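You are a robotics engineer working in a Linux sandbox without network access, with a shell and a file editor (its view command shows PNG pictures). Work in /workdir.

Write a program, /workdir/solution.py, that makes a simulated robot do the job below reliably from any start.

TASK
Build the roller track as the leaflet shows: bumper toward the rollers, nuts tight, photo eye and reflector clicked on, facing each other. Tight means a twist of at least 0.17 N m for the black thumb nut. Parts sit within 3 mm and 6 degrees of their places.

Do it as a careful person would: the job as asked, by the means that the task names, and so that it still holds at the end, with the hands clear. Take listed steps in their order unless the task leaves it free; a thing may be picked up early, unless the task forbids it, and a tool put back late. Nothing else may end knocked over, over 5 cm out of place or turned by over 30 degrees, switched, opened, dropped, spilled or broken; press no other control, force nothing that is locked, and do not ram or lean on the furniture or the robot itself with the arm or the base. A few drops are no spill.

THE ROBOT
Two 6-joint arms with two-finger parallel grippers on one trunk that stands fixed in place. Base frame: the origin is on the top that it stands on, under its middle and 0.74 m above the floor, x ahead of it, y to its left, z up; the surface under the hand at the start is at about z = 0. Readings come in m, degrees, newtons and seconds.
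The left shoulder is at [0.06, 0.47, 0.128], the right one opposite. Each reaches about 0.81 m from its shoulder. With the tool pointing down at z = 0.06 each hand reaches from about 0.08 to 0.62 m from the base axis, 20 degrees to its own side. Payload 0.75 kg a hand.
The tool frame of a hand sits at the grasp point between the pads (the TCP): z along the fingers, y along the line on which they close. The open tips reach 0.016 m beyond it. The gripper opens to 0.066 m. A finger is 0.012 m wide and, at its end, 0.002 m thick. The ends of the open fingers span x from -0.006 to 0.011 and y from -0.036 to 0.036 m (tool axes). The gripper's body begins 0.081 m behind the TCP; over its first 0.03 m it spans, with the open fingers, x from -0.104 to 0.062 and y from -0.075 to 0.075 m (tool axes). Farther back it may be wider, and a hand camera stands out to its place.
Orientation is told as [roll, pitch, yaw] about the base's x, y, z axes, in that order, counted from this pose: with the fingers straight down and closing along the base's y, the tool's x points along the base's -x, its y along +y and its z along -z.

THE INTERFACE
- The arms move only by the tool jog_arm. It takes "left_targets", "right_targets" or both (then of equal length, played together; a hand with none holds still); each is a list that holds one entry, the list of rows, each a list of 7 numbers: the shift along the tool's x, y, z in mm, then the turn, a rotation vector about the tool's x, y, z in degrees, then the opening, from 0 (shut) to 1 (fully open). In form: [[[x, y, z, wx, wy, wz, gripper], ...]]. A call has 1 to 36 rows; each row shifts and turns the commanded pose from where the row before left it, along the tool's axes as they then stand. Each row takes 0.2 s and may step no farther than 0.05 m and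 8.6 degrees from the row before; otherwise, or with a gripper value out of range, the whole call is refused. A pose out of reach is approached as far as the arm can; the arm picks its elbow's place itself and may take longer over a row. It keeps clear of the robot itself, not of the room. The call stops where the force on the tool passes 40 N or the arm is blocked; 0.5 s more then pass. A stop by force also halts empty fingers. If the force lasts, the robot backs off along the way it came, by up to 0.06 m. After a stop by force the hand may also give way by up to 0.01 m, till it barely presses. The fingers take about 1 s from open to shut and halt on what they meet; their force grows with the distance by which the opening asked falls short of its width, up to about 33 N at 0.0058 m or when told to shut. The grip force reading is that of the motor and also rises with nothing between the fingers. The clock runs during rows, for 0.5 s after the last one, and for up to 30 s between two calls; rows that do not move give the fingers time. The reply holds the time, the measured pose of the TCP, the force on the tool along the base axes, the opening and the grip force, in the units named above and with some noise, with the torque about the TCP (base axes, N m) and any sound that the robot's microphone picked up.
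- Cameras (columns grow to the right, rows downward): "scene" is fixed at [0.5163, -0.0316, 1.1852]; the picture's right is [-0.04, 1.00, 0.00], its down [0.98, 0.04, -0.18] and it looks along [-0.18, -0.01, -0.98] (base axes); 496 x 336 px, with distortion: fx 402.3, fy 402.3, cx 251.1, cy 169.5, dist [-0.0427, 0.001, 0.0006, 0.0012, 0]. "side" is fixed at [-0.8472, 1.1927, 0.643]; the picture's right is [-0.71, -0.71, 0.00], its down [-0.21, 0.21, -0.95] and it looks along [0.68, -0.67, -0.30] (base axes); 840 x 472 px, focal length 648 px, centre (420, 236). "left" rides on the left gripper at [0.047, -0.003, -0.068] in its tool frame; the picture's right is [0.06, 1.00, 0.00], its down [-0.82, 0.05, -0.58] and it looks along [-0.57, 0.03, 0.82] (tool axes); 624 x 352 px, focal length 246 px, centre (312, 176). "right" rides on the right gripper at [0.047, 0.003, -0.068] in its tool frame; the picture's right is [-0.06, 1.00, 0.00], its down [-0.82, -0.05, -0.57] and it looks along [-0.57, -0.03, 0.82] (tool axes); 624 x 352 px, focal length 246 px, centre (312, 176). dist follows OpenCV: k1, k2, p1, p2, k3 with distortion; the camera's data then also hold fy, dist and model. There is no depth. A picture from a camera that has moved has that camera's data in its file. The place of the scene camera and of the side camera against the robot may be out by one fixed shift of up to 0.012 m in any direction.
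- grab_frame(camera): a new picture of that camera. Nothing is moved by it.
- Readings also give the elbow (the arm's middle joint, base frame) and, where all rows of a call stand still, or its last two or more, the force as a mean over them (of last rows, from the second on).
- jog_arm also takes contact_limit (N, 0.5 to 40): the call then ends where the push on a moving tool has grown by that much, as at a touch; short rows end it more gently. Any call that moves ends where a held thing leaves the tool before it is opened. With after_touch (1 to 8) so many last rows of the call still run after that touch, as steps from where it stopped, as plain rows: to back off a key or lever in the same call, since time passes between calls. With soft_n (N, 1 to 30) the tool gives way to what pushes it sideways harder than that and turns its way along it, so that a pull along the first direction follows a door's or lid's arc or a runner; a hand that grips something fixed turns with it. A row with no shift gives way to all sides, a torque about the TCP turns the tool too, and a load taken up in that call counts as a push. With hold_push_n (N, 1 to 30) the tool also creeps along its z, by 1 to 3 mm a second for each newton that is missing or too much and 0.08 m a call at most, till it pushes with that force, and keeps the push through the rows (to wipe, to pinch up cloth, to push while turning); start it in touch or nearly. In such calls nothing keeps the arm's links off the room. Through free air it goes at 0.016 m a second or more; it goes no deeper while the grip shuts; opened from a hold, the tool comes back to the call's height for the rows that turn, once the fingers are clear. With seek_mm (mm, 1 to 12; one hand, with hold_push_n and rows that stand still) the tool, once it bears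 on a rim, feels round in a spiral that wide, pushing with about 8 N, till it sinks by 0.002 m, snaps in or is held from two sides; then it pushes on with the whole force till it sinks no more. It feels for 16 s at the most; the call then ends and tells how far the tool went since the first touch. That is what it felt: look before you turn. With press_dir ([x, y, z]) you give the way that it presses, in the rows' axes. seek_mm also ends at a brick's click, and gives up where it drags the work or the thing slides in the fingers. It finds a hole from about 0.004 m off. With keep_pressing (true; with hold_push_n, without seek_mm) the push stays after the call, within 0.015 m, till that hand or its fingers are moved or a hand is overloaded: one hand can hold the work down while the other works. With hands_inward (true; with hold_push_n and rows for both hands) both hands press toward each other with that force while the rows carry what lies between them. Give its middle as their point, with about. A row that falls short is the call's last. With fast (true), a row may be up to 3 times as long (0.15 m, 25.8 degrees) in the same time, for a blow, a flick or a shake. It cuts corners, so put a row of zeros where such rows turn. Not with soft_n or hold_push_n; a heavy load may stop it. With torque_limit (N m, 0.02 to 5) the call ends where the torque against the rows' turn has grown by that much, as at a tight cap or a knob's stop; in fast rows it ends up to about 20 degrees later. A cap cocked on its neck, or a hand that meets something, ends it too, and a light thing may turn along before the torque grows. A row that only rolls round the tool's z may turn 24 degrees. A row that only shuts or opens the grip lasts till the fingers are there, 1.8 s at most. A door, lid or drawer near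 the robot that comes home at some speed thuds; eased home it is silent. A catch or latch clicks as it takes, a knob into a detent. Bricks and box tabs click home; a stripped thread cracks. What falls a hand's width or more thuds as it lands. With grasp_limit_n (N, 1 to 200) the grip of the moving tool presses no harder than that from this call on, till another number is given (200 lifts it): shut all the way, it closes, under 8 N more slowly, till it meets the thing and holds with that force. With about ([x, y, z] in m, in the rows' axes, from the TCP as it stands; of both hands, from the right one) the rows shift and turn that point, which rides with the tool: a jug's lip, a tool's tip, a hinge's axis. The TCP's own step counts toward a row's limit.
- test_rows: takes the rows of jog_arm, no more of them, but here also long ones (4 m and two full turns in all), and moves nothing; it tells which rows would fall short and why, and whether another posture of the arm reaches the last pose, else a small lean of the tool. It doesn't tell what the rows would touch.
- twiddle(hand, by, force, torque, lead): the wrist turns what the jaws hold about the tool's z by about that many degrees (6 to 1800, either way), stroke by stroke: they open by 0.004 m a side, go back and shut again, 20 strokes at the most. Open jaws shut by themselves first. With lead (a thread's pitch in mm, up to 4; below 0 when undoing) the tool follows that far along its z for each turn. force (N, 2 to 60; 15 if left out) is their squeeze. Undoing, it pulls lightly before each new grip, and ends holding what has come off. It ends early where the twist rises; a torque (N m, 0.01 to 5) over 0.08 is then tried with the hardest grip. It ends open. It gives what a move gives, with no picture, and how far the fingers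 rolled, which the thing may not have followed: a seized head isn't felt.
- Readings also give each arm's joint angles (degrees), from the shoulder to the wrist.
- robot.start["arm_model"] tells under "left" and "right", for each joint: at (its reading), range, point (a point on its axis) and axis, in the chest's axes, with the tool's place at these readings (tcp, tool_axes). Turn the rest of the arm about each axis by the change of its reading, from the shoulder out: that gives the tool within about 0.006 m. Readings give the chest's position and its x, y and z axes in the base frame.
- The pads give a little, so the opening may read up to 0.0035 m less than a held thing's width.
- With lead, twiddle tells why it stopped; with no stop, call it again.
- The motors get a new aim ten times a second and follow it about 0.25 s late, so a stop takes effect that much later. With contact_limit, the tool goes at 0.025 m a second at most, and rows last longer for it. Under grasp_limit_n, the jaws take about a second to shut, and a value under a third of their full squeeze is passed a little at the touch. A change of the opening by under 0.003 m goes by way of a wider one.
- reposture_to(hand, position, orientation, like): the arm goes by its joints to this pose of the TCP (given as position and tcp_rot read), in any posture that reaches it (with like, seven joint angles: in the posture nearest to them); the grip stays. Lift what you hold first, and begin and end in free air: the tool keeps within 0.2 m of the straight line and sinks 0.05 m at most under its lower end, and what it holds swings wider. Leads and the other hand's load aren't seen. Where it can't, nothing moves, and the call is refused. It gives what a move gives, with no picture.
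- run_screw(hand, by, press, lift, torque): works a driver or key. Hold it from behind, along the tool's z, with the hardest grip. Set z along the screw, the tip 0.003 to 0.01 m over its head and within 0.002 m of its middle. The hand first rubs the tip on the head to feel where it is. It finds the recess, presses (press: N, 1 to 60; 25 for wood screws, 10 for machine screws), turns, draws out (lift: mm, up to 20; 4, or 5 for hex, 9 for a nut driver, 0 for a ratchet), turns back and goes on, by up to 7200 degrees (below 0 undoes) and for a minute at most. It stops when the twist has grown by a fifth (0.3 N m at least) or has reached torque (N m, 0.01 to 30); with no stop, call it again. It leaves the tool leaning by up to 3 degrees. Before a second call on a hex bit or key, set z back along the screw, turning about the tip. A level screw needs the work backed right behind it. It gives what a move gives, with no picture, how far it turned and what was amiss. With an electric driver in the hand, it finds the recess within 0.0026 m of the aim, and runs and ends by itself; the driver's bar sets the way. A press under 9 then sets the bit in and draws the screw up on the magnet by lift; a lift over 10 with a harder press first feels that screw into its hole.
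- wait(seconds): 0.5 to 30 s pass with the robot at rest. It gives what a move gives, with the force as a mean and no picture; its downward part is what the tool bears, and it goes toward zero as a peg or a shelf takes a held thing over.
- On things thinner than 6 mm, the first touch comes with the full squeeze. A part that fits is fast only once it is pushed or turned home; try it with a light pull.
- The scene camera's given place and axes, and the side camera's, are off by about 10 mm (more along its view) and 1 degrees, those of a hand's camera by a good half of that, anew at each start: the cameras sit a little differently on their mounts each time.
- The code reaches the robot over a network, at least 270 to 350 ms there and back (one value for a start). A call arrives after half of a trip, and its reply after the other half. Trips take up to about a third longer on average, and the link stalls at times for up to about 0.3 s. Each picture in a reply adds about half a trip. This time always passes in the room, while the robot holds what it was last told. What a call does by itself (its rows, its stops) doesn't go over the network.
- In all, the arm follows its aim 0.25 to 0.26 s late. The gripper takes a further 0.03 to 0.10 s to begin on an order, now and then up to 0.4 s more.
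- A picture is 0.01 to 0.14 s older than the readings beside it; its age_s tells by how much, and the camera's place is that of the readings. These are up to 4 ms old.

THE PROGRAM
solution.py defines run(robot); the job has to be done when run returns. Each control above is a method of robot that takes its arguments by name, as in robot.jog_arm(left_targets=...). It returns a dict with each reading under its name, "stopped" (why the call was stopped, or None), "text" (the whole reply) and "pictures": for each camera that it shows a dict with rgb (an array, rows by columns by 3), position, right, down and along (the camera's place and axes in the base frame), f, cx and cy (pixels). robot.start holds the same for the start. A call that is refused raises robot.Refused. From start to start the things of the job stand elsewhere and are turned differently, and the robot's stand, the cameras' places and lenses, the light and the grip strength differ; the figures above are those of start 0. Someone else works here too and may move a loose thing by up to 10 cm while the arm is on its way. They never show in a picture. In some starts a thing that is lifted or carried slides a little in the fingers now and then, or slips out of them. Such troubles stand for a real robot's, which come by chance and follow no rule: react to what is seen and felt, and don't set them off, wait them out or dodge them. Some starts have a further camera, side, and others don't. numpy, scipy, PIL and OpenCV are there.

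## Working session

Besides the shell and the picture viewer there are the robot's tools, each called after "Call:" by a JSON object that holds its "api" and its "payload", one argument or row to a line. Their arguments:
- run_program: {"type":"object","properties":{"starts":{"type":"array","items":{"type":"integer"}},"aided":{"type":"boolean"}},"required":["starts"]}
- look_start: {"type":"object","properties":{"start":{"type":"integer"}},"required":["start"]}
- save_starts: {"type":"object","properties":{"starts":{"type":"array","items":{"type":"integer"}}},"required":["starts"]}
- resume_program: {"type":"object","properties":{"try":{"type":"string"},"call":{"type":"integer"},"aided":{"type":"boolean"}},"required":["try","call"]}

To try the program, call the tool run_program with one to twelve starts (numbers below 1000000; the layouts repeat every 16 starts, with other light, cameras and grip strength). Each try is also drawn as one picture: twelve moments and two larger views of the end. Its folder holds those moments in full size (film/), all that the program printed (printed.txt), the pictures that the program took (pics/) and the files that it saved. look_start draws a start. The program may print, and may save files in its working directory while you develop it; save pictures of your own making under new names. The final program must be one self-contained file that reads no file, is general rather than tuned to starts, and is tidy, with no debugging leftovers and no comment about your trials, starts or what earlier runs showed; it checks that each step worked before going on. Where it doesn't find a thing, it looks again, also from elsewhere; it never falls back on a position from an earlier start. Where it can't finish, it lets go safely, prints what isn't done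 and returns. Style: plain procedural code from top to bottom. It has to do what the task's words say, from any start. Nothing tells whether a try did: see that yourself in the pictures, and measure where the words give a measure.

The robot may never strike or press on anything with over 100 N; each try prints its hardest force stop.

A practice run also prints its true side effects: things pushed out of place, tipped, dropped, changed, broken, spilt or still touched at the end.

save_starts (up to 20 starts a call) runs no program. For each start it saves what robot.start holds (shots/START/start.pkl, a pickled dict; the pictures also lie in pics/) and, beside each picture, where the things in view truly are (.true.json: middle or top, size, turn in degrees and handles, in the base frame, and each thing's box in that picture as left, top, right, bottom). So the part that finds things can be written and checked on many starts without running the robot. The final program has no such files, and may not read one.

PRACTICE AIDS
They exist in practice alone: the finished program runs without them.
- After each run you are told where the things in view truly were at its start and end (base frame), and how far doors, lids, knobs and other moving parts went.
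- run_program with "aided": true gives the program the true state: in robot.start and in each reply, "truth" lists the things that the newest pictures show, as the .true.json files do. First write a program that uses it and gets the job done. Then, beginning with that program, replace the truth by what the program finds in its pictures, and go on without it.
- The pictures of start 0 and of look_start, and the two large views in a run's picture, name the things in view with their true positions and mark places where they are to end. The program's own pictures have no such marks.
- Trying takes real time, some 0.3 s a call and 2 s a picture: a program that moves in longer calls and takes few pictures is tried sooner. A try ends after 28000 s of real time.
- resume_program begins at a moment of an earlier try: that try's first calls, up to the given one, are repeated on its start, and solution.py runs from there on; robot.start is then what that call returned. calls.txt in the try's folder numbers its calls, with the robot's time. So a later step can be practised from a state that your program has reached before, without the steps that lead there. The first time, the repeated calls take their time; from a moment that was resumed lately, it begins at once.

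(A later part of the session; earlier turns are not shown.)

```bash
cd /workdir && cat src/h_work.py
```

```text
# ---------------------------------------------------------------- taking, handing over and putting down

def set_grip(hand, opening, **options):
    return play(hand, [arms[hand]['aim']], opening, **options)


def let_go(hand, opening):
    """Opens the fingers and draws them back."""
    set_grip(hand, opening)
    follow(hand, [tool(hand) @ pose(-25 * Z), within_reach(hand, shifted(tool(hand) @ pose(-35 * Z), 15 * Z))], mm=15)


def close_on(way):
    """From a little short of a grip, moves in and closes the fingers unless they are blocked. Tells whether they hold the thing."""
    hand, thing = way['hand'], way['thing']
    grip = where(thing) @ way['grip']
    earlier = sum(norm(T[:3, 3] - grip[:3, 3]) < 30 for T in world['bad_grips'])
    world['bad_grips'].append(grip)
    follow(hand, [grip @ pose(-35 * Z), grip @ pose(-19 * Z)], way['opening'], 15)
    hold_at(hand, grip @ pose(-19 * Z), min(1.5, (way['opening'] - way['width']) / 6), 2.5, 16 * Z)
    follow(hand, [grip], mm=8, free=False)
    if 1.5 < carry(tool(hand), 16 * Z)[2] - carry(grip, 16 * Z)[2] < 4:
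        follow(hand, [shifted(grip, -1 * Z)], free=False)
    log('at grip', unstep(inv(grip) @ tool(hand)))
    if (inv(tool(hand)) @ grip)[2, 3] < 4 + earlier:
        set_grip(hand, 0, grasp_limit_n=200)
    log('closed', arms[hand]['opening'], way['width'])
    if not -4 < arms[hand]['opening'] - way['width'] < 1:
        let_go(hand, way['opening'])
        return False
    world['bad_grips'].pop()
    hand_over(thing, hand)
    squared = between_pads(thing['pose'], inv(way['grip']))
    thing.update(pose=squared, anchor=squared, width=way['width'], k=way['k'])
    return True


def look_closely(hand, thing, grip):
    """Looks at a loose thing and its neighbours from a little short of a grip, and from farther off if it does not show."""
    views = [within_reach(hand, where(thing) @ grip @ pose((x, 0, z))) for x, z in ((25, -55), (0, -55), (25, -35), (0, -35), (-20, -45))]
    view = max(views, key=lambda T: min(10, clearance(T, gripper(0, 56), obstacles())))
    park(other(hand))
    travel(hand, view, 56)
    pic = look(hand)
    if not observe_lying(thing, pic):
        pic = look_at(hand, middle(thing), 190, 40)
        if not (pic and observe_lying(thing, pic, 6)):
            miss(thing)
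        travel(hand, view, 56)
        pic = look(hand)
        observe_lying(thing, pic, 2)
    for near in world['things']:
        if near is not thing and near['on'] == 'table' and norm(carry(where(near), KINDS[near['kind']]['cloud']) - view[:3, 3]).min() < 75:
            observe(near, pic, 3, 1.5)


def take(way):
    """Picks a thing up as planned. Does not, and tells so, if a close look calls for a new plan."""
    hand, thing = way['hand'], way['thing']
    if thing['tries'] > 2:
        miss(thing)
    before = middle(thing)
    look_closely(hand, thing, way['grip'])
    shift = middle(thing) - before
    thing.update(near=thing['near'] + shift * [1, 1, 0], sure=norm(shift) < 8 or not KINDS[thing['kind']]['small'])
    now = hold(thing, hand, way['k'], obstacles(thing))
    log('hold', now['cost'], now['opening'], shift)
    if norm(shift) > 15 or not thing['sure'] or now['cost'] > way['cost'] + 1:
        return False
    small = KINDS[thing['kind']]['small']
    thing.update(sure=not small, askew=small and at_rest(thing['kind'], where(thing)) is None, tries=thing['tries'] + 1)
    if not near_bed(middle(thing), 30):
        thing['home'] = [where(thing)]
    if not close_on(now):
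        raise Setback(f"the fingers missed the {thing['kind']}")
    thing.update(sure=True, tries=0)
    follow(hand, [shifted(tool(hand), 15 * Z), within_reach(hand, shifted(tool(hand), 55 * Z))], mm=15)
    return True


def pass_across(way):
    """Gives the held thing to the other hand."""
    giver, thing, then = way['hand'], way['thing'], way['then']
    taker = other(giver)
    park(taker)
    travel(giver, way['meeting'] @ inv(thing['pose']))
    observe_held(thing, look(giver))
    travel(taker, where(thing) @ then['grip'] @ pose(-100 * Z), 56)
    follow(taker, [where(thing) @ then['grip'] @ pose(-45 * Z)], mm=25)
    passed = observe(thing, look(taker), 2, 1) and close_on(then)
    if passed:
        let_go(giver, way['width'] + 20)
    thing['pose'] = thing['anchor']
    empty = giver if passed else taker
    follow(empty, [tool(empty) @ pose(-50 * Z)])
    park(empty)
    if not passed:
        thing['jams'] += 1
        raise Setback(f"the other hand did not get the {thing['kind']}")


def set_down(thing, spots):
    """Puts a held thing down at the first of these spots that its hand can reach."""
    hand, points = thing['on'], obstacles()
    for spot in spots:
        _, end, opening = plan_place(hand, thing, inv(thing['pose']), thing['width'], spot, points, 25)
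        if end is not None:
            park(other(hand))
            travel(hand, shifted(end, 25 * Z) @ inv(thing['pose']))
            observe_held(thing, look(hand))
            follow(hand, [shifted(end, height * Z) @ inv(thing['pose']) for height in (15, -3)], mm=5, free=False)
            thing.update(on='table', pose=end, jams=0)
            return let_go(hand, opening)
    raise Setback(f"the {thing['kind']} cannot be put down")


def put_away(thing):
    """Puts a held thing down: where it came from, else flat on a free spot, else as it hangs in the fingers."""
    flat = sorted(free_spots(thing, FACES) + free_spots(thing, FACES, 12), key=lambda spot: -round(spot[2, 2]))
    set_down(thing, thing['home'] * (not thing['askew']) + flat + free_spots(thing, [spin(Y, 180) @ thing['pose']], 12))


def fetch(name, place):
    """Gets a part into a grip that suits its place. One that lies on the bed comes first."""
    for _ in range(6):
        things = list(filter(None, map(held, HANDS)))
        if not things and (world['lost'] is not None or not loose_parts(name)):
            search_table(name)
        things = things or [t for t in loose_parts(name) if near_bed(middle(t), 10)] or loose_parts(name)
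        if not things:
            raise Setback(f'no {name} was found')
        for thing in things:
            if not thing['sure']:
                inspect(thing)
        way = things[0]['jams'] < 2 and plan(things, world['bed'] @ place)
        if not way:
            if things[0]['on'] in HANDS:
                put_away(things[0])
            world['bad_grips'] = []
            lose(things[0], 'has to be looked at and taken anew')
        thing = way['thing']
        log('PLAN', name, way['hand'], way['cost'], 'then' in way, 'spot' in way, middle(thing), 'lean', angle((where(thing) @ way['grip'])[:3, 2], -Z), 'x', way['grip'][0, 3])
        if thing['on'] in HANDS or take(way):
            if 'then' in way:
                pass_across(way)
            if 'spot' not in way:
                return thing
            set_down(thing, [way['spot']])
    raise Setback(f'the {name} could not be brought into the right grip')


# ---------------------------------------------------------------- fitting

def above(thing, end, height, aside=(0, 0, 0)):
    """The tool's pose that holds a thing this high over its place on the bed."""
    return world['bed'] @ shifted(end, height * Z + aside) @ inv(thing['pose'])


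def gaps(thing, end):
    """How far a thing's two key points are from their places, in the bed's axes."""
    keys = KINDS[thing['kind']]['keys']
    return carry(inv(world['bed']) @ where(thing), keys) - carry(end, keys)


def sight_both(thing, hands):
    """Matches the bed and a held thing to a picture from each of these hands."""
    for hand in hands:
        pic = look(hand)
        sight_bed(pic)
        observe_held(thing, pic)


def confirm_bed(pic, free_hand):
    """Matches the bed to a picture. If it is not where it was, looks for it nearby, from higher up, and then everywhere."""
    doubted = world.pop('doubted', False)
    for mm in (0, 5):
        unsettle_bed(mm)
        fit = sight_bed(pic)
        if doubted or fit['count'] < 200 or fit['match'] > 0.3:
            return
    world['doubted'] = True
    unsettle_bed(10)
    pic = look_at(free_hand, world['bed'][:3, 3], 270)
    if not (pic and sight_bed(pic)['match'] > 0.35):
        find_bed(free_hand)
    raise Setback('the bed had to be found anew')


def bring_over(thing, end):
    """Carries a thing to above its place, by way of a pose from which the bed is in plain view."""
    hand, its = thing['on'], KINDS[thing['kind']]
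    height = max(its['rims'][0] + 30, 80 - carry(end, its['cloud'])[:, 2].min())
    aside = unit(carry(inv(world['bed']), SHOULDER[hand]) - end[:3, 3]) * [30, 30, 0]
    park(other(hand))
    travel(hand, above(thing, end, height, aside))
    pic = look(hand)
    confirm_bed(pic, other(hand))
    observe_held(thing, pic)
    follow(hand, [above(thing, end, height), above(thing, end, its['rims'][0] + 7)], mm=20)


def post_watcher(thing):
    """Brings the free hand to where it sees a held thing from the side of the fingers. Gives that hand in a list, if there is room."""
    holder, hand, target = thing['on'], other(thing['on']), middle(thing)
    wrist = links(holder, joints_for(holder, tool(holder)))[3]
    points = np.vstack([carry(tool(holder), gripper_cloud(thing['width'])), carry(wrist, cloud(cylinder(0, 0, 50, -300, 30), 12))])
    points = np.vstack([obstacles(), points, points - 35 * Z])
    for distance in (230, 270, 310):
        view = viewpoint(hand, target - 15 * Z, distance, aside_for(hand, target, tool(holder)[:3, 1]), 55, points)
        if view is not None:
            travel(hand, view, 66)
            return [hand]
    return []


def feel_in(thing, end, rim, hands):
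    """Lowers a thing past a rim, with a small spiral if it comes to rest there. Tells whether it went in."""
    spiral = [0.2 * t * np.array([np.cos(t), np.sin(t), 0]) for t in np.linspace(0, 6 * np.pi, 30)]
    for asides in ([], spiral):
        follow(thing['on'], [above(thing, end, rim - 7, aside) for aside in asides + [0 * Z]], mm=4, free=False)
        sight_both(thing, hands)
        log('wiggled' if asides else 'down', rim, gaps(thing, end).ravel())
        heights = gaps(thing, end)[:, 2]
        if heights.max() < rim - 3 and np.ptp(heights) < 3.5:
            return True
    return False


def thread_in(thing, end):
    """Aims a thing and lowers it until it has started into its place. The other hand watches where one view is not enough."""
    hand, its = thing['on'], KINDS[thing['kind']]
    hands = [hand]
    for attempt in range(3):
        if hands == [hand] and (attempt or thing['jams'] or thing['askew'] or thing['kind'] == 'end stop'):
            hands += post_watcher(thing)
        sight_both(thing, hands)
        hold_at(hand, above(thing, end, its['rims'][0] + 4), 0.6, 2, carry(thing['pose'], its['keys']))
        log('hover', hands, gaps(thing, end).ravel())
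        if all(feel_in(thing, end, rim, hands) for rim in its['rims']):
            return
        unsettle_bed(1)
        follow(hand, [shifted(tool(hand), (its['rims'][0] + 7 - gaps(thing, end)[:, 2].min()) * Z)], mm=5, free=False)
    thing['jams'] += 1
    raise Setback(f"the {thing['kind']} does not go in")


def clicked():
    return world['heard'].rfind('snap') > world['heard'].rfind('pop')


def put(thing, place):
    """Fits a held thing and lets go of it. A nut is left on its thread, the photo eye and the reflector are pushed on until they snap."""
    hand, name = thing['on'], thing['kind']
    cost, end, opening = plan_place(hand, thing, inv(thing['pose']), thing['width'], world['bed'] @ place, obstacles())
    if end is None:
        thing['jams'] += 2
        raise Setback(f'the {name} has turned in the fingers')
    end = inv(world['bed']) @ end
    log('place', cost, opening, 'lean', angle(above(thing, end, 0)[:3, 2], -Z))
    seat, world['heard'] = shifted(end, THREAD * (name == 'nut') * Z), ''
    bring_over(thing, end)
    thread_in(thing, end)
    for push in range(2, 15 if name in CLICKING else 3, 2):
        if not clicked():
            follow(hand, [above(thing, seat, -push)], mm=5, free=False)
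            log('seated', push, gaps(thing, end).ravel(), arms[hand]['force'])
    if not clicked() and (name in CLICKING or np.abs(gaps(thing, seat)).max() > 5):
        thing['jams'] += 1
        raise Setback(f'the {name} does not go home')
    thing.update(on='bed', pose=seat, place=place, fitter=hand, jams=0)
    let_go(hand, opening)
    park(other(hand))


def sits(thing, seat):
    """Whether a thing is as near to its seat as it can only be when it has gone in."""
    off, turn = gaps(thing, seat), unstep(inv(seat) @ thing['pose'])[3:]
    log('result', off.ravel(), turn)
    if KINDS[thing['kind']]['small']:
        return np.abs(off).max() < 3 and norm(turn[:2]) < 10 and (abs(turn[2]) < 6 or thing['kind'] == 'nut')
    return np.abs(off).max() < (5 if 'roller' in thing['kind'] else 3.5)


def check_seat(thing):
    """Looks at a fitted thing, from up to three sides, until it is seen to sit. If it does not, it counts as loose again."""
    hand, seat, seen, its = thing['fitter'], thing['pose'], None, KINDS[thing['kind']]
    bar, across = thing['kind'] in ('strip', 'rail', 'end stop'), aside_for(hand, middle(thing), where(thing)[:3, 1])
    unsettle_bed(0.5)
    for aside in (across, across + 40, across - 40) if bar else (None, 40, -60):
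        pic = look(hand) if aside is None else look_at(hand, middle(thing), 230 if bar else 190, aside, 40 if bar else 7)
        if pic:
            sight_bed(pic)
            near, far = (match(thing, pic, where(thing), loose(where(thing), its['middle'], *spread)) for spread in ((1.5, 1), (6, 4)))
            if adopt(thing, near if near['match'] > max(far['match'] - its['margin'], its['faint']) else far):
                fits, seen, thing['pose'] = sits(thing, seat), where(thing), seat
                if fits and (clicked() or thing['kind'] not in CLICKING):
                    thing['fitter'] = None
                    return
    if seen is None:
        lose(thing, 'is not to be seen in its place')
    thing.update(on='table', pose=seen, place=None)
    raise Setback(f"the {thing['kind']} does not sit in its place")


# ---------------------------------------------------------------- tightening

THREAD = 6.0   # a nut starts on its thread this far above its seat, and sinks 1 mm a turn


def over_nut(hand, nut, roll, aside=0.0):
    """The pose with the fingertips at a nut's rim and the wrist at this roll. The tool leans only if it must, to reach."""
    T = pose(where(nut)[:3, 3] + 19.5 * Z, 180 * Y)
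    short = within_reach(hand, T)[:3, 3] - T[:3, 3]
    T = turned(T, np.degrees(np.cross(Z, short) / 212), carry(T, 12 * Z))
    return T @ spin(Z, roll - joints_for(hand, T)[5]) @ pose(-aside * X)


def plan_strokes(nut):
    """The hand that turns a nut best, and the wrist's rolls between which it stays clear of what stands near."""
    ways, rolls = [], np.arange(-150, 151, 10)
    for hand in HANDS:
        poses = [over_nut(hand, nut, roll) for roll in rolls]
        marks = ''.join(' o'[int(clearance(T, gripper(0, 66), world['fixtures']) > 12)] for T in poses)
        arc = max(marks.split(' '), key=len)
        cost = angle(poses[15][:3, 2], -Z) + min(strain(hand, poses[15]), 9) + 30 / (len(arc) + 0.1)
        ways.append((cost, hand, rolls[marks.index(arc)], rolls[marks.index(arc) + len(arc) - 1]))
    return min(ways)[1:]


def roll_to(hand, roll, **options):
    """Turns the wrist alone."""
    by = roll - joints_for(hand, tool(hand))[5]
    count = int(abs(by) / 22) + 1
    return play(hand, [arms[hand]['aim'] @ spin(Z, by * (k + 1) / count) for k in range(count)], **options)


def nut_gap(hand, nut, turned_by):
    """How high a nut stands over its seat: as its turns tell, unless a picture clearly says otherwise."""
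    gap = max(gaps(nut, nut['place'])[0, 2] - turned_by / 360, 0)
    nut['pose'] = shifted(nut['place'], gap * Z)
    unsettle_bed(0.5)
    pic = look(hand)
    confirm_bed(pic, hand)
    if observe(nut, pic, (0.5, 0.5, 1.2), 0.5):
        log('NUT', gap, gaps(nut, nut['place'])[0])
        gap = np.clip(gap, *(gaps(nut, nut['place'])[0, 2] + np.array([-1.3, 1.3])))
    nut['pose'] = shifted(nut['place'], max(gap, 0) * Z)
    return gap


def grip_nut(hand, nut, T, force):
    hold_at(hand, T, 0.7, 1.5, 12 * Z)
    set_grip(hand, 0, grasp_limit_n=force)
    if not 19 < arms[hand]['opening'] < 27:
        nut['fitter'] = hand
        raise Setback('the fingers missed the nut')


def run_down(hand, nut, first, last):
    """Runs a nut down to near its seat in long strokes, with a grip so light that it slips if the nut gets there."""
    gap = nut_gap(hand, nut, 0)
    for _ in range(3000 // (last - first)):
        if gap < 0.45:
            break
        arc = min(last - first, 360 * (gap - 0.2))
        grip_nut(hand, nut, over_nut(hand, nut, first), 12)
        reply = roll_to(hand, first + arc, torque_limit=0.12)
        log('ROLLED', arc, reply[hand + '_moment'][2], arms[hand]['opening'], gaps(dict(nut, on=hand, pose=pose(19.5 * Z)), nut['place'])[0])
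        set_grip(hand, 36)
        roll_to(hand, first)
        gap = nut_gap(hand, nut, arc)
        if reply['stopped']:
            break


def risen(twists):
    """Whether the twist has risen well above the 0.17 N m that make a nut tight."""
    return twists[-1] >= 0.28 or np.sum(np.array(twists) > 0.21) >= 4


def wrench(hand, nut, first, last, gently):
    """One stroke with a hard grip, in short steps. Gives how far it turned until the nut held against it, else None."""
    roll_to(hand, first)
    roll, twists = first + 10, [0]
    idle = np.clip(follow(hand, [over_nut(hand, nut, roll, 2)])[hand + '_moment'][2], 0, 0.15)
    grip_nut(hand, nut, over_nut(hand, nut, roll, 2), 200)
    while roll < last and not risen(twists):
        roll += 8 if twists[-1] > 0.08 or (gently and len(twists) < 6) else 20
        twists.append(follow(hand, [over_nut(hand, nut, roll, 2)], free=False)[hand + '_moment'][2] - idle)
    log('HARD', idle, np.array(twists), arms[hand]['opening'], arms[hand]['force'], gaps(dict(nut, on=hand, pose=pose((2, 0, 19.5))), nut['place'])[0])
    gripped, by = arms[hand]['opening'] > 19, roll - first - 10
    set_grip(hand, 36)
    return by if nut_gap(hand, nut, by) < 2 and gripped and risen(twists) else None


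def tighten(nut):
    """Runs a nut down and turns it hard. It is tight when it holds against one stroke, and at once against the next."""
    hand, first, last = plan_strokes(nut)
    log('STROKES', hand, first, last)
    if last - first < 60:
        raise Setback('there is no room to turn the nut')
    park(other(hand))
    travel(hand, within_reach(hand, shifted(over_nut(hand, nut, first), 30 * Z)), 40)
    run_down(hand, nut, first, last)
    first, last = np.clip((first + last) // 2 + np.array([-80, 80]), first, last - 20)
    now = None
    for _ in range(3 + 1000 // (last - first)):
        before, now = now, wrench(hand, nut, first, last, gently=now is not None)
        if before and now and now <= 40:
            return let_go(hand, 40)
    raise Setback('the nut does not come tight')


# ---------------------------------------------------------------- the job

def draw_back():
    """After a setback: lifts low hands out of the work, with empty fingers a little opened."""
    unsettle_bed(1.5)
    for hand in sorted(HANDS, key=lambda hand: held(hand) is not None):
        if tool(hand)[2, 3] < 115:
            if not held(hand):
                set_grip(hand, max(arms[hand]['opening'] + 6, 66 * arms[hand]['grip']))
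            follow(hand, [shifted(tool(hand), 20 * Z), within_reach(hand, shifted(tool(hand), (140 - tool(hand)[2, 3]) * Z))], mm=12)


def succeeds(what, action, *arguments):
    try:
        action(*arguments)
        return True
    except (Setback, world['robot'].Refused, np.linalg.LinAlgError) as why:
        print(f'{what}: {why}')
        return False


def persist(*task):
    """Does a step, and takes it up again after a setback. Tells whether it got done."""
    for _ in range(10):
        if succeeds(*task):
            return True
        succeeds('draw back', draw_back)
    return False


def fitted_at(place):
    return next((thing for thing in world['things'] if thing.get('place') is place), None)


def install(name, place):
    if world['overview'].get('place') is not place:
        for hand in HANDS:
            arms[hand]['stops'] = []
        world['overview'] = dict(overview(), place=place)
    if not fitted_at(place):
        put(fetch(name, place), place)
    if fitted_at(place)['fitter']:
        check_seat(fitted_at(place))
    if name == 'nut':
        tighten(fitted_at(place))


def stand_clear():
    for thing in list(filter(None, map(held, HANDS))):
        put_away(thing)
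    for hand in HANDS:
        park(hand)


def run(robot):
    begin(robot)
    steps = []
    undone = [] if persist('find the bed', calibrate) else ['everything, as the bed was not found']
    for group in places() if not undone else ():
        hand = 'right' if 'roller' in group[0][0] else 'left'
        group.sort(key=lambda part: -norm((world['bed'] @ part[1])[:3, 3] - SHOULDER[hand]))
        steps += [(f'fit the {name}', install, name, place) for name, place in group]
    while steps and persist(*steps[0]):
        steps.pop(0)
    undone += [what for what, *_ in steps]
    persist('take the hands away', stand_clear)
    print('Not done: ' + '; '.join(undone) if undone else 'The roller track is built.')
```

```bash
cd /workdir && sed -n 305,336p src/g_find.py && cat src/a_geo.py src/b_shapes.py
```

```text
    roughness = []
    for z, side in ((0, -1), (KINDS[name]['size'][2], 1)):
        face = carry(T, np.c_[np.mgrid[-5:6, -8:9].reshape(2, -1).T, np.full(187, z)])
        shown = [tints(pic, face) for pic in pics if side * unit(pic['pose'][:3, 3] - face[93]) @ T[:3, 2] > 0.2]
        roughness.append(np.mean([np.std(tint[:, 2]) for tint in shown if tint[:, 3].min() > 0] or [0.16]))
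    return np.clip(0.85 + 1.5 * (roughness[0] - roughness[1]), 0.6, 1)


def examine(name, T, spread, pics, witnesses):
    """Fits a part to one picture after another. Gives the weight of the evidence, how well edges and colours suit, and the pose."""
    matches, counts = [], []
    for pic in pics if name == 'steel roller' else ():
        T, spread = on_shine(pic, T, spread)
    for pic in pics:
        fit = track(pic, KINDS[name]['shape'], T, spread, pic['blocking'], 2)
        matches.append(fit['match'])
        counts.append(fit['count'] + 0.1)
        if fit['match'] > 0.3:
            left = np.linalg.inv(np.linalg.inv(spread @ spread.T) + fit['told'])
            T, spread = fit['pose'], np.linalg.cholesky(left + np.diag([1, 1, 1, 0.4, 0.4, 0.4]) ** 2)
    score = np.average(matches, weights=counts) * (0.3 + 0.7 * colouring(name, T, witnesses)) * (gleam(T, witnesses) if name == 'steel roller' else 1)
    return score * np.sqrt(np.mean(counts)) * (socket_bonus(name, T, witnesses) if name in CLICKING else 1), score, T


def near_bed(points, margin):
    return (np.abs(carry(inv(world['bed']), points)[..., :2] - (13, 0)) < (163 + margin, 75 + margin)).all(-1)


def recognise(name, spot, rests, pics, aloft=False):
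    """The most likely pose of a part that rests in one of these ways at a spot, and how likely it is. Aloft, it may lie or lean on the bed."""
    its, guesses = KINDS[name], []
    floors, doubt = ((3, 18, 33, 48), 8) if aloft else ((4,), 4)
"""Builds the roller track: strips, rollers, end stop, guide rails, nuts, photo eye and reflector.

Lengths are in mm and poses are 4 x 4 matrices. The readings of the arms are degrees off, so every
grip and every fit is aimed by matching the edges of a model of the part to a hand camera's picture.
"""
import functools
import itertools

import cv2
import numpy as np
from scipy.spatial import ConvexHull
from scipy.spatial.transform import Rotation

cv2.setNumThreads(1)
X, Y, Z = np.eye(3)


# ---------------------------------------------------------------- poses

def pose(shift=(0, 0, 0), turn=(0, 0, 0)):
    """Pose from a shift and a rotation vector in degrees."""
    T = np.eye(4)
    T[:3, :3] = cv2.Rodrigues(np.radians(np.array(turn, float)))[0]
    T[:3, 3] = shift
    return T


def step(v):
    return pose(v[:3], v[3:])


def unstep(T):
    return np.r_[T[:3, 3], np.degrees(Rotation.from_matrix(T[:3, :3]).as_rotvec())]


def frame(x, z, origin):
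    """Pose with the given z axis, and with its x axis as near to x as can be."""
    z = unit(z)
    y = unit(np.cross(z, x))
    T = np.eye(4)
    T[:3] = np.c_[np.cross(y, z), y, z, origin]
    return T


def inv(T):
    return np.linalg.inv(T)


def adjoint(T):
    """Takes small steps from the frame of T to the frame that T is given in."""
    R = T[:3, :3]
    return np.block([[R, np.radians(np.cross(T[:3, 3], R.T).T)], [0 * R, R]])


def carry(T, points):
    return np.asarray(points, float) @ T[:3, :3].T + T[:3, 3]


def norm(v):
    return np.sqrt(np.einsum('...i,...i', v, v))


def unit(v):
    return np.asarray(v, float) / (norm(v)[..., None] + 1e-12)


def angle(a, b):
    return np.degrees(np.arccos(np.clip(unit(a) @ unit(b), -1, 1)))


def heading(v):
    return np.degrees(np.arctan2(v[1], v[0]))


def shifted(T, by):
    return pose(by) @ T


def turned(T, turn, about):
    return pose(about, turn) @ pose(-np.asarray(about, float)) @ T


def spin(axis, degrees):
    return pose(turn=np.asarray(axis) * degrees)


def loose(T, about, mm, degrees):
    """A spread for track: likely shifts along and turns about the axes of the frame that T is given in."""
    sizes = np.diag(np.r_[np.ones(3) * mm, np.ones(3) * degrees])
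    return adjoint(inv(T) @ pose(carry(T, about))) @ sizes


# ---------------------------------------------------------------- shapes
# A shape holds points on its edges (place, tangent and the normals of the two faces that meet there),
# tubes, whose outline depends on the view, and convex solids, which hide what lies behind them.

def solid(corners):
    """Its first point is its middle, and the second the corner farthest from there."""
    middle = np.mean(corners, axis=0)
    corners = np.array([middle, *sorted(corners, key=lambda corner: -norm(corner - middle))])
    planes = np.unique(ConvexHull(corners).equations.round(4), axis=0)
    return dict(edges=[], tubes=[], solids=[(corners, planes)])


def edge(a, b, n1, n2, gap=2.0):
    a, b = np.array(a, float), np.array(b, float)
    count = max(1, int(norm(b - a) / gap + 0.37))
    places = a + np.outer((np.arange(count) + 0.5) / count, b - a)
    return dict(edges=[np.c_[places, np.tile(np.r_[unit(b - a), n1, n2], (count, 1))]], tubes=[], solids=[])


def join(*shapes):
    return {key: [item for shape in shapes for item in shape[key]] for key in ('edges', 'tubes', 'solids')}


def moved(shape, T):
    R = T[:3, :3]
    return dict(edges=[np.c_[carry(T, e[:, :3]), (e[:, 3:].reshape(-1, 3) @ R.T).reshape(-1, 9)] for e in shape['edges']],
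                tubes=[(carry(T, a), carry(T, b), r) for a, b, r in shape['tubes']],
                solids=[(carry(T, corners), planes @ inv(T)) for corners, planes in shape['solids']])


def prism(profile, y0, y1, foot=True):
    """Edges of a profile, given counterclockwise in x and z, drawn out along y."""
    points = [np.array([x, 0.0, z]) for x, z in profile]
    sides = list(zip(points, points[1:] + points[:1]))
    normals = [unit(np.cross(Y, b - a)) for a, b in sides]
    pieces = []
    for i, (a, b) in enumerate(sides):
        if foot or normals[i][2] > -0.9:
            pieces += [edge(a + y * Y, b + y * Y, normals[i], side * Y) for y, side in ((y0, -1), (y1, 1))]
        if foot or min(normals[i][2], normals[i - 1][2]) > -0.9:
            pieces.append(edge(a + y0 * Y, a + y1 * Y, normals[i], normals[i - 1]))
    return join(*pieces)


def block(xs, ys, zs):
    return solid([(x, y, z) for x in xs for y in ys for z in zs])


def box(xs, ys, zs, foot=True):
    (x0, x1), (y0, y1), (z0, z1) = sorted(xs), sorted(ys), sorted(zs)
    return join(prism([(x0, z0), (x1, z0), (x1, z1), (x0, z1)], y0, y1, foot), block(xs, ys, zs))


def ring(x, y, z, radius, up=1, outer=1):
    turn = np.linspace(0, 2 * np.pi, int(8 + 3.3 * radius), endpoint=False)
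    out = np.c_[np.cos(turn), np.sin(turn), 0 * turn]
    points = np.c_[[x, y, z] + radius * out, np.cross(Z, out), np.tile(up * Z, (len(out), 1)), out if outer else 0 * out]
    return dict(edges=[points], tubes=[], solids=[])


def cylinder(x, y, radius, z0, z1, foot=True):
    turn = np.linspace(0, 2 * np.pi, 12, endpoint=False)
    body = solid([(x + radius * np.cos(t), y + radius * np.sin(t), z) for t in turn for z in (z0, z1)])
    body['tubes'] = [(np.array([x, y, z0], float), np.array([x, y, z1], float), radius)]
    return join(body, ring(x, y, z1, radius), *([ring(x, y, z0, radius, -1)] if foot else []))


def cloud(shape, gap=3.0):
    """Points on the surfaces of a shape's solids."""
    points = []
    for corners, _ in shape['solids']:
        for a, b, c in corners[ConvexHull(corners).simplices]:
            count = int(max(norm(b - a), norm(c - a), norm(c - b)) / gap) + 1
            u, v = np.mgrid[:count + 1, :count + 1].reshape(2, -1, 1) / count
            points.append((a + u * (b - a) + v * (c - a))[(u + v)[:, 0] < 1.001])
    points = np.vstack(points)
    return points[np.unique((points * 1.3 / gap).round(), axis=0, return_index=True)[1]]


def fingers(opening):
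    """The fingers and the gripper's front in the tool's frame."""
    blade = [(8.4, 0, 16), (-1.2, 0, 16), (8.4, 1.9, 16), (-1.2, 1.9, 16), (-32, 8.6, -68), (-32, 38, -68),
             (19.5, 25.6, -38.8), (18.5, 5.6, -38.8), (19.5, 38, -68), (18.5, 8.6, -68)]
    root = [(x, y, z) for x, z in ((15, -37), (22, -44), (26, -49), (27.5, -54), (27, -75), (15, -75)) for y in (6, 36)]
    return join(*(solid([(x, side * (opening / 2 + y), z) for x, y, z in part]) for part in (blade, root) for side in (-1, 1)))


def finger_edges(opening):
    lines = [((8.4, 0, 16), (-1.2, 0, 16), 0.8), ((-1.2, 0, 16), (-25.7, 6.8, -50.8), 2), ((8.4, 1.9, 16), (19.5, 25.6, -38.8), 2)]
    return join(*(edge(*[(x, side * (opening / 2 + y), z) for x, y, z in (a, b)], X, -Z, gap) for a, b, gap in lines for side in (-1, 1)))


def bed_shape():
    """The origin lies on the table amid the four studs, and x points to the end stop."""
    pieces = [box((-150, 176.7), (-75.3, 75.3), (0.3, 9.4))]
    for side in (-1, 1):
        post = [(151, 59), (158.3, 59), (158.3, 68.7), (165.5, 68.7), (165.5, 59), (172.8, 59), (172.8, 74.8), (151, 74.8)]
        pieces += [box((-142.4, 142.4), (58 * side, 72 * side), (9.4, 18.1), False),
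                   box((28, 56), (75.3 * side, 109 * side), (0.3, 9)),
                   cylinder(42, 97 * side, 7, 9, 36.7), cylinder(42, 97 * side, 3.75, 36.7, 45.5),
                   cylinder(-105, 65 * side, 2.7, 18, 66), cylinder(105, 65 * side, 2.7, 18, 66),
                   moved(prism([(x, y * side) for x, y in post[::side]], -42, -9.4), pose(turn=(-90, 0, 0))),
                   block((151, 158.3), (59 * side, 74.8 * side), (9, 42)), block((165.5, 172.8), (59 * side, 74.8 * side), (9, 42)),
                   block((158.3, 165.5), (68.7 * side, 74.8 * side), (9, 42))]
    return join(*pieces)


def strip_shape():
    notches = 35 * (np.arange(8) - 3.5)
    profile = [(-142.5, 0), (142.5, 0), (142.5, 20)]
    for x in notches[::-1]:
        profile += [(x + 5.5, 20), (x + 3.7, 18), (x + 3.7, 9), (x - 3.7, 9), (x - 3.7, 18), (x - 5.5, 20)]
    teeth = zip(np.r_[-142.5, notches + 3.7], np.r_[notches - 3.7, 142.5])
    return join(prism(profile + [(-142.5, 20)], -7, 7), block((-142.5, 142.5), (-7, 7), (0, 9)),
                *(solid([(x, y, z) for x, z in ((a, 9), (b, 9), (a, 18), (b, 18), (a + 1.8, 20), (b - 1.8, 20)) for y in (-7, 7)]) for a, b in teeth),
                *(ring(x, 0, z, 3.3, up, 0) for x in (-105, 105) for z, up in ((0, -1), (20, 1))))


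def roller_shape():
    end = join(ring(0, 0, 55.9, 9.7), ring(0, 0, 56.2, 8.3, 1, 0), ring(0, 0, 56.2, 2.95, 1, 0), cylinder(0, 0, 2.95, 56.2, 69, False))
    return join(moved(dict(cylinder(0, 0, 10, -55, 55), edges=[]), ALONG_X), moved(end, ALONG_X), moved(end, inv(ALONG_X)))


ALONG_X = pose(turn=(0, 90, 0))
TRAY = 8
BED = bed_shape()
STRIP = strip_shape()
RAIL = join(box((-142.5, 142.5), (-7, 7), (0, 12)), *(ring(x, 0, z, 3.3, up, 0) for x in (-105, 105) for z, up in ((0, -1), (12, 1))))
ROLLER = roller_shape()
STOP = join(box((-67.2, 67.2), (-3, 3), (0, 51.8)), box((-39.5, 39.5), (3, 9), (33.2, 47)))
NUT = join(cylinder(0, 0, 11.3, 4, 12.8), ring(0, 0, 12.8, 3.2, 1, 0), cylinder(0, 0, 8.7, 0, 4), ring(0, 0, 0, 3.2, -1, 0))
EYE = join(box((-9.6, 9.6), (-12.7, 12.7), (0, 33.5)), moved(cylinder(0, 0, 6.7, 9.6, 13), pose((0, 0, 24.4)) @ ALONG_X))
REFLECTOR = join(box((-7.6, 7.6), (-14.6, 14.6), (0, 35.4)), box((7.6, 9.5), (-13.6, 13.6), (12.9, 35.2)))
LEAFLET = moved(box((0, 1.5), (-210, 210), (0, 300)), pose(turn=(0, 32, 0)))
BODY = join(block((-30, 30), (-79, 79), (-115, -74)), block((-35, 35), (-40, 40), (-215, -115)), block((30, 64), (-16, 16), (-112, -58)),
            solid([(x, y, z) for x, z in ((-30, -100), (-100, -82), (-135, -115), (-135, -160), (-30, -160)) for y in (-28, 28)]))
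```

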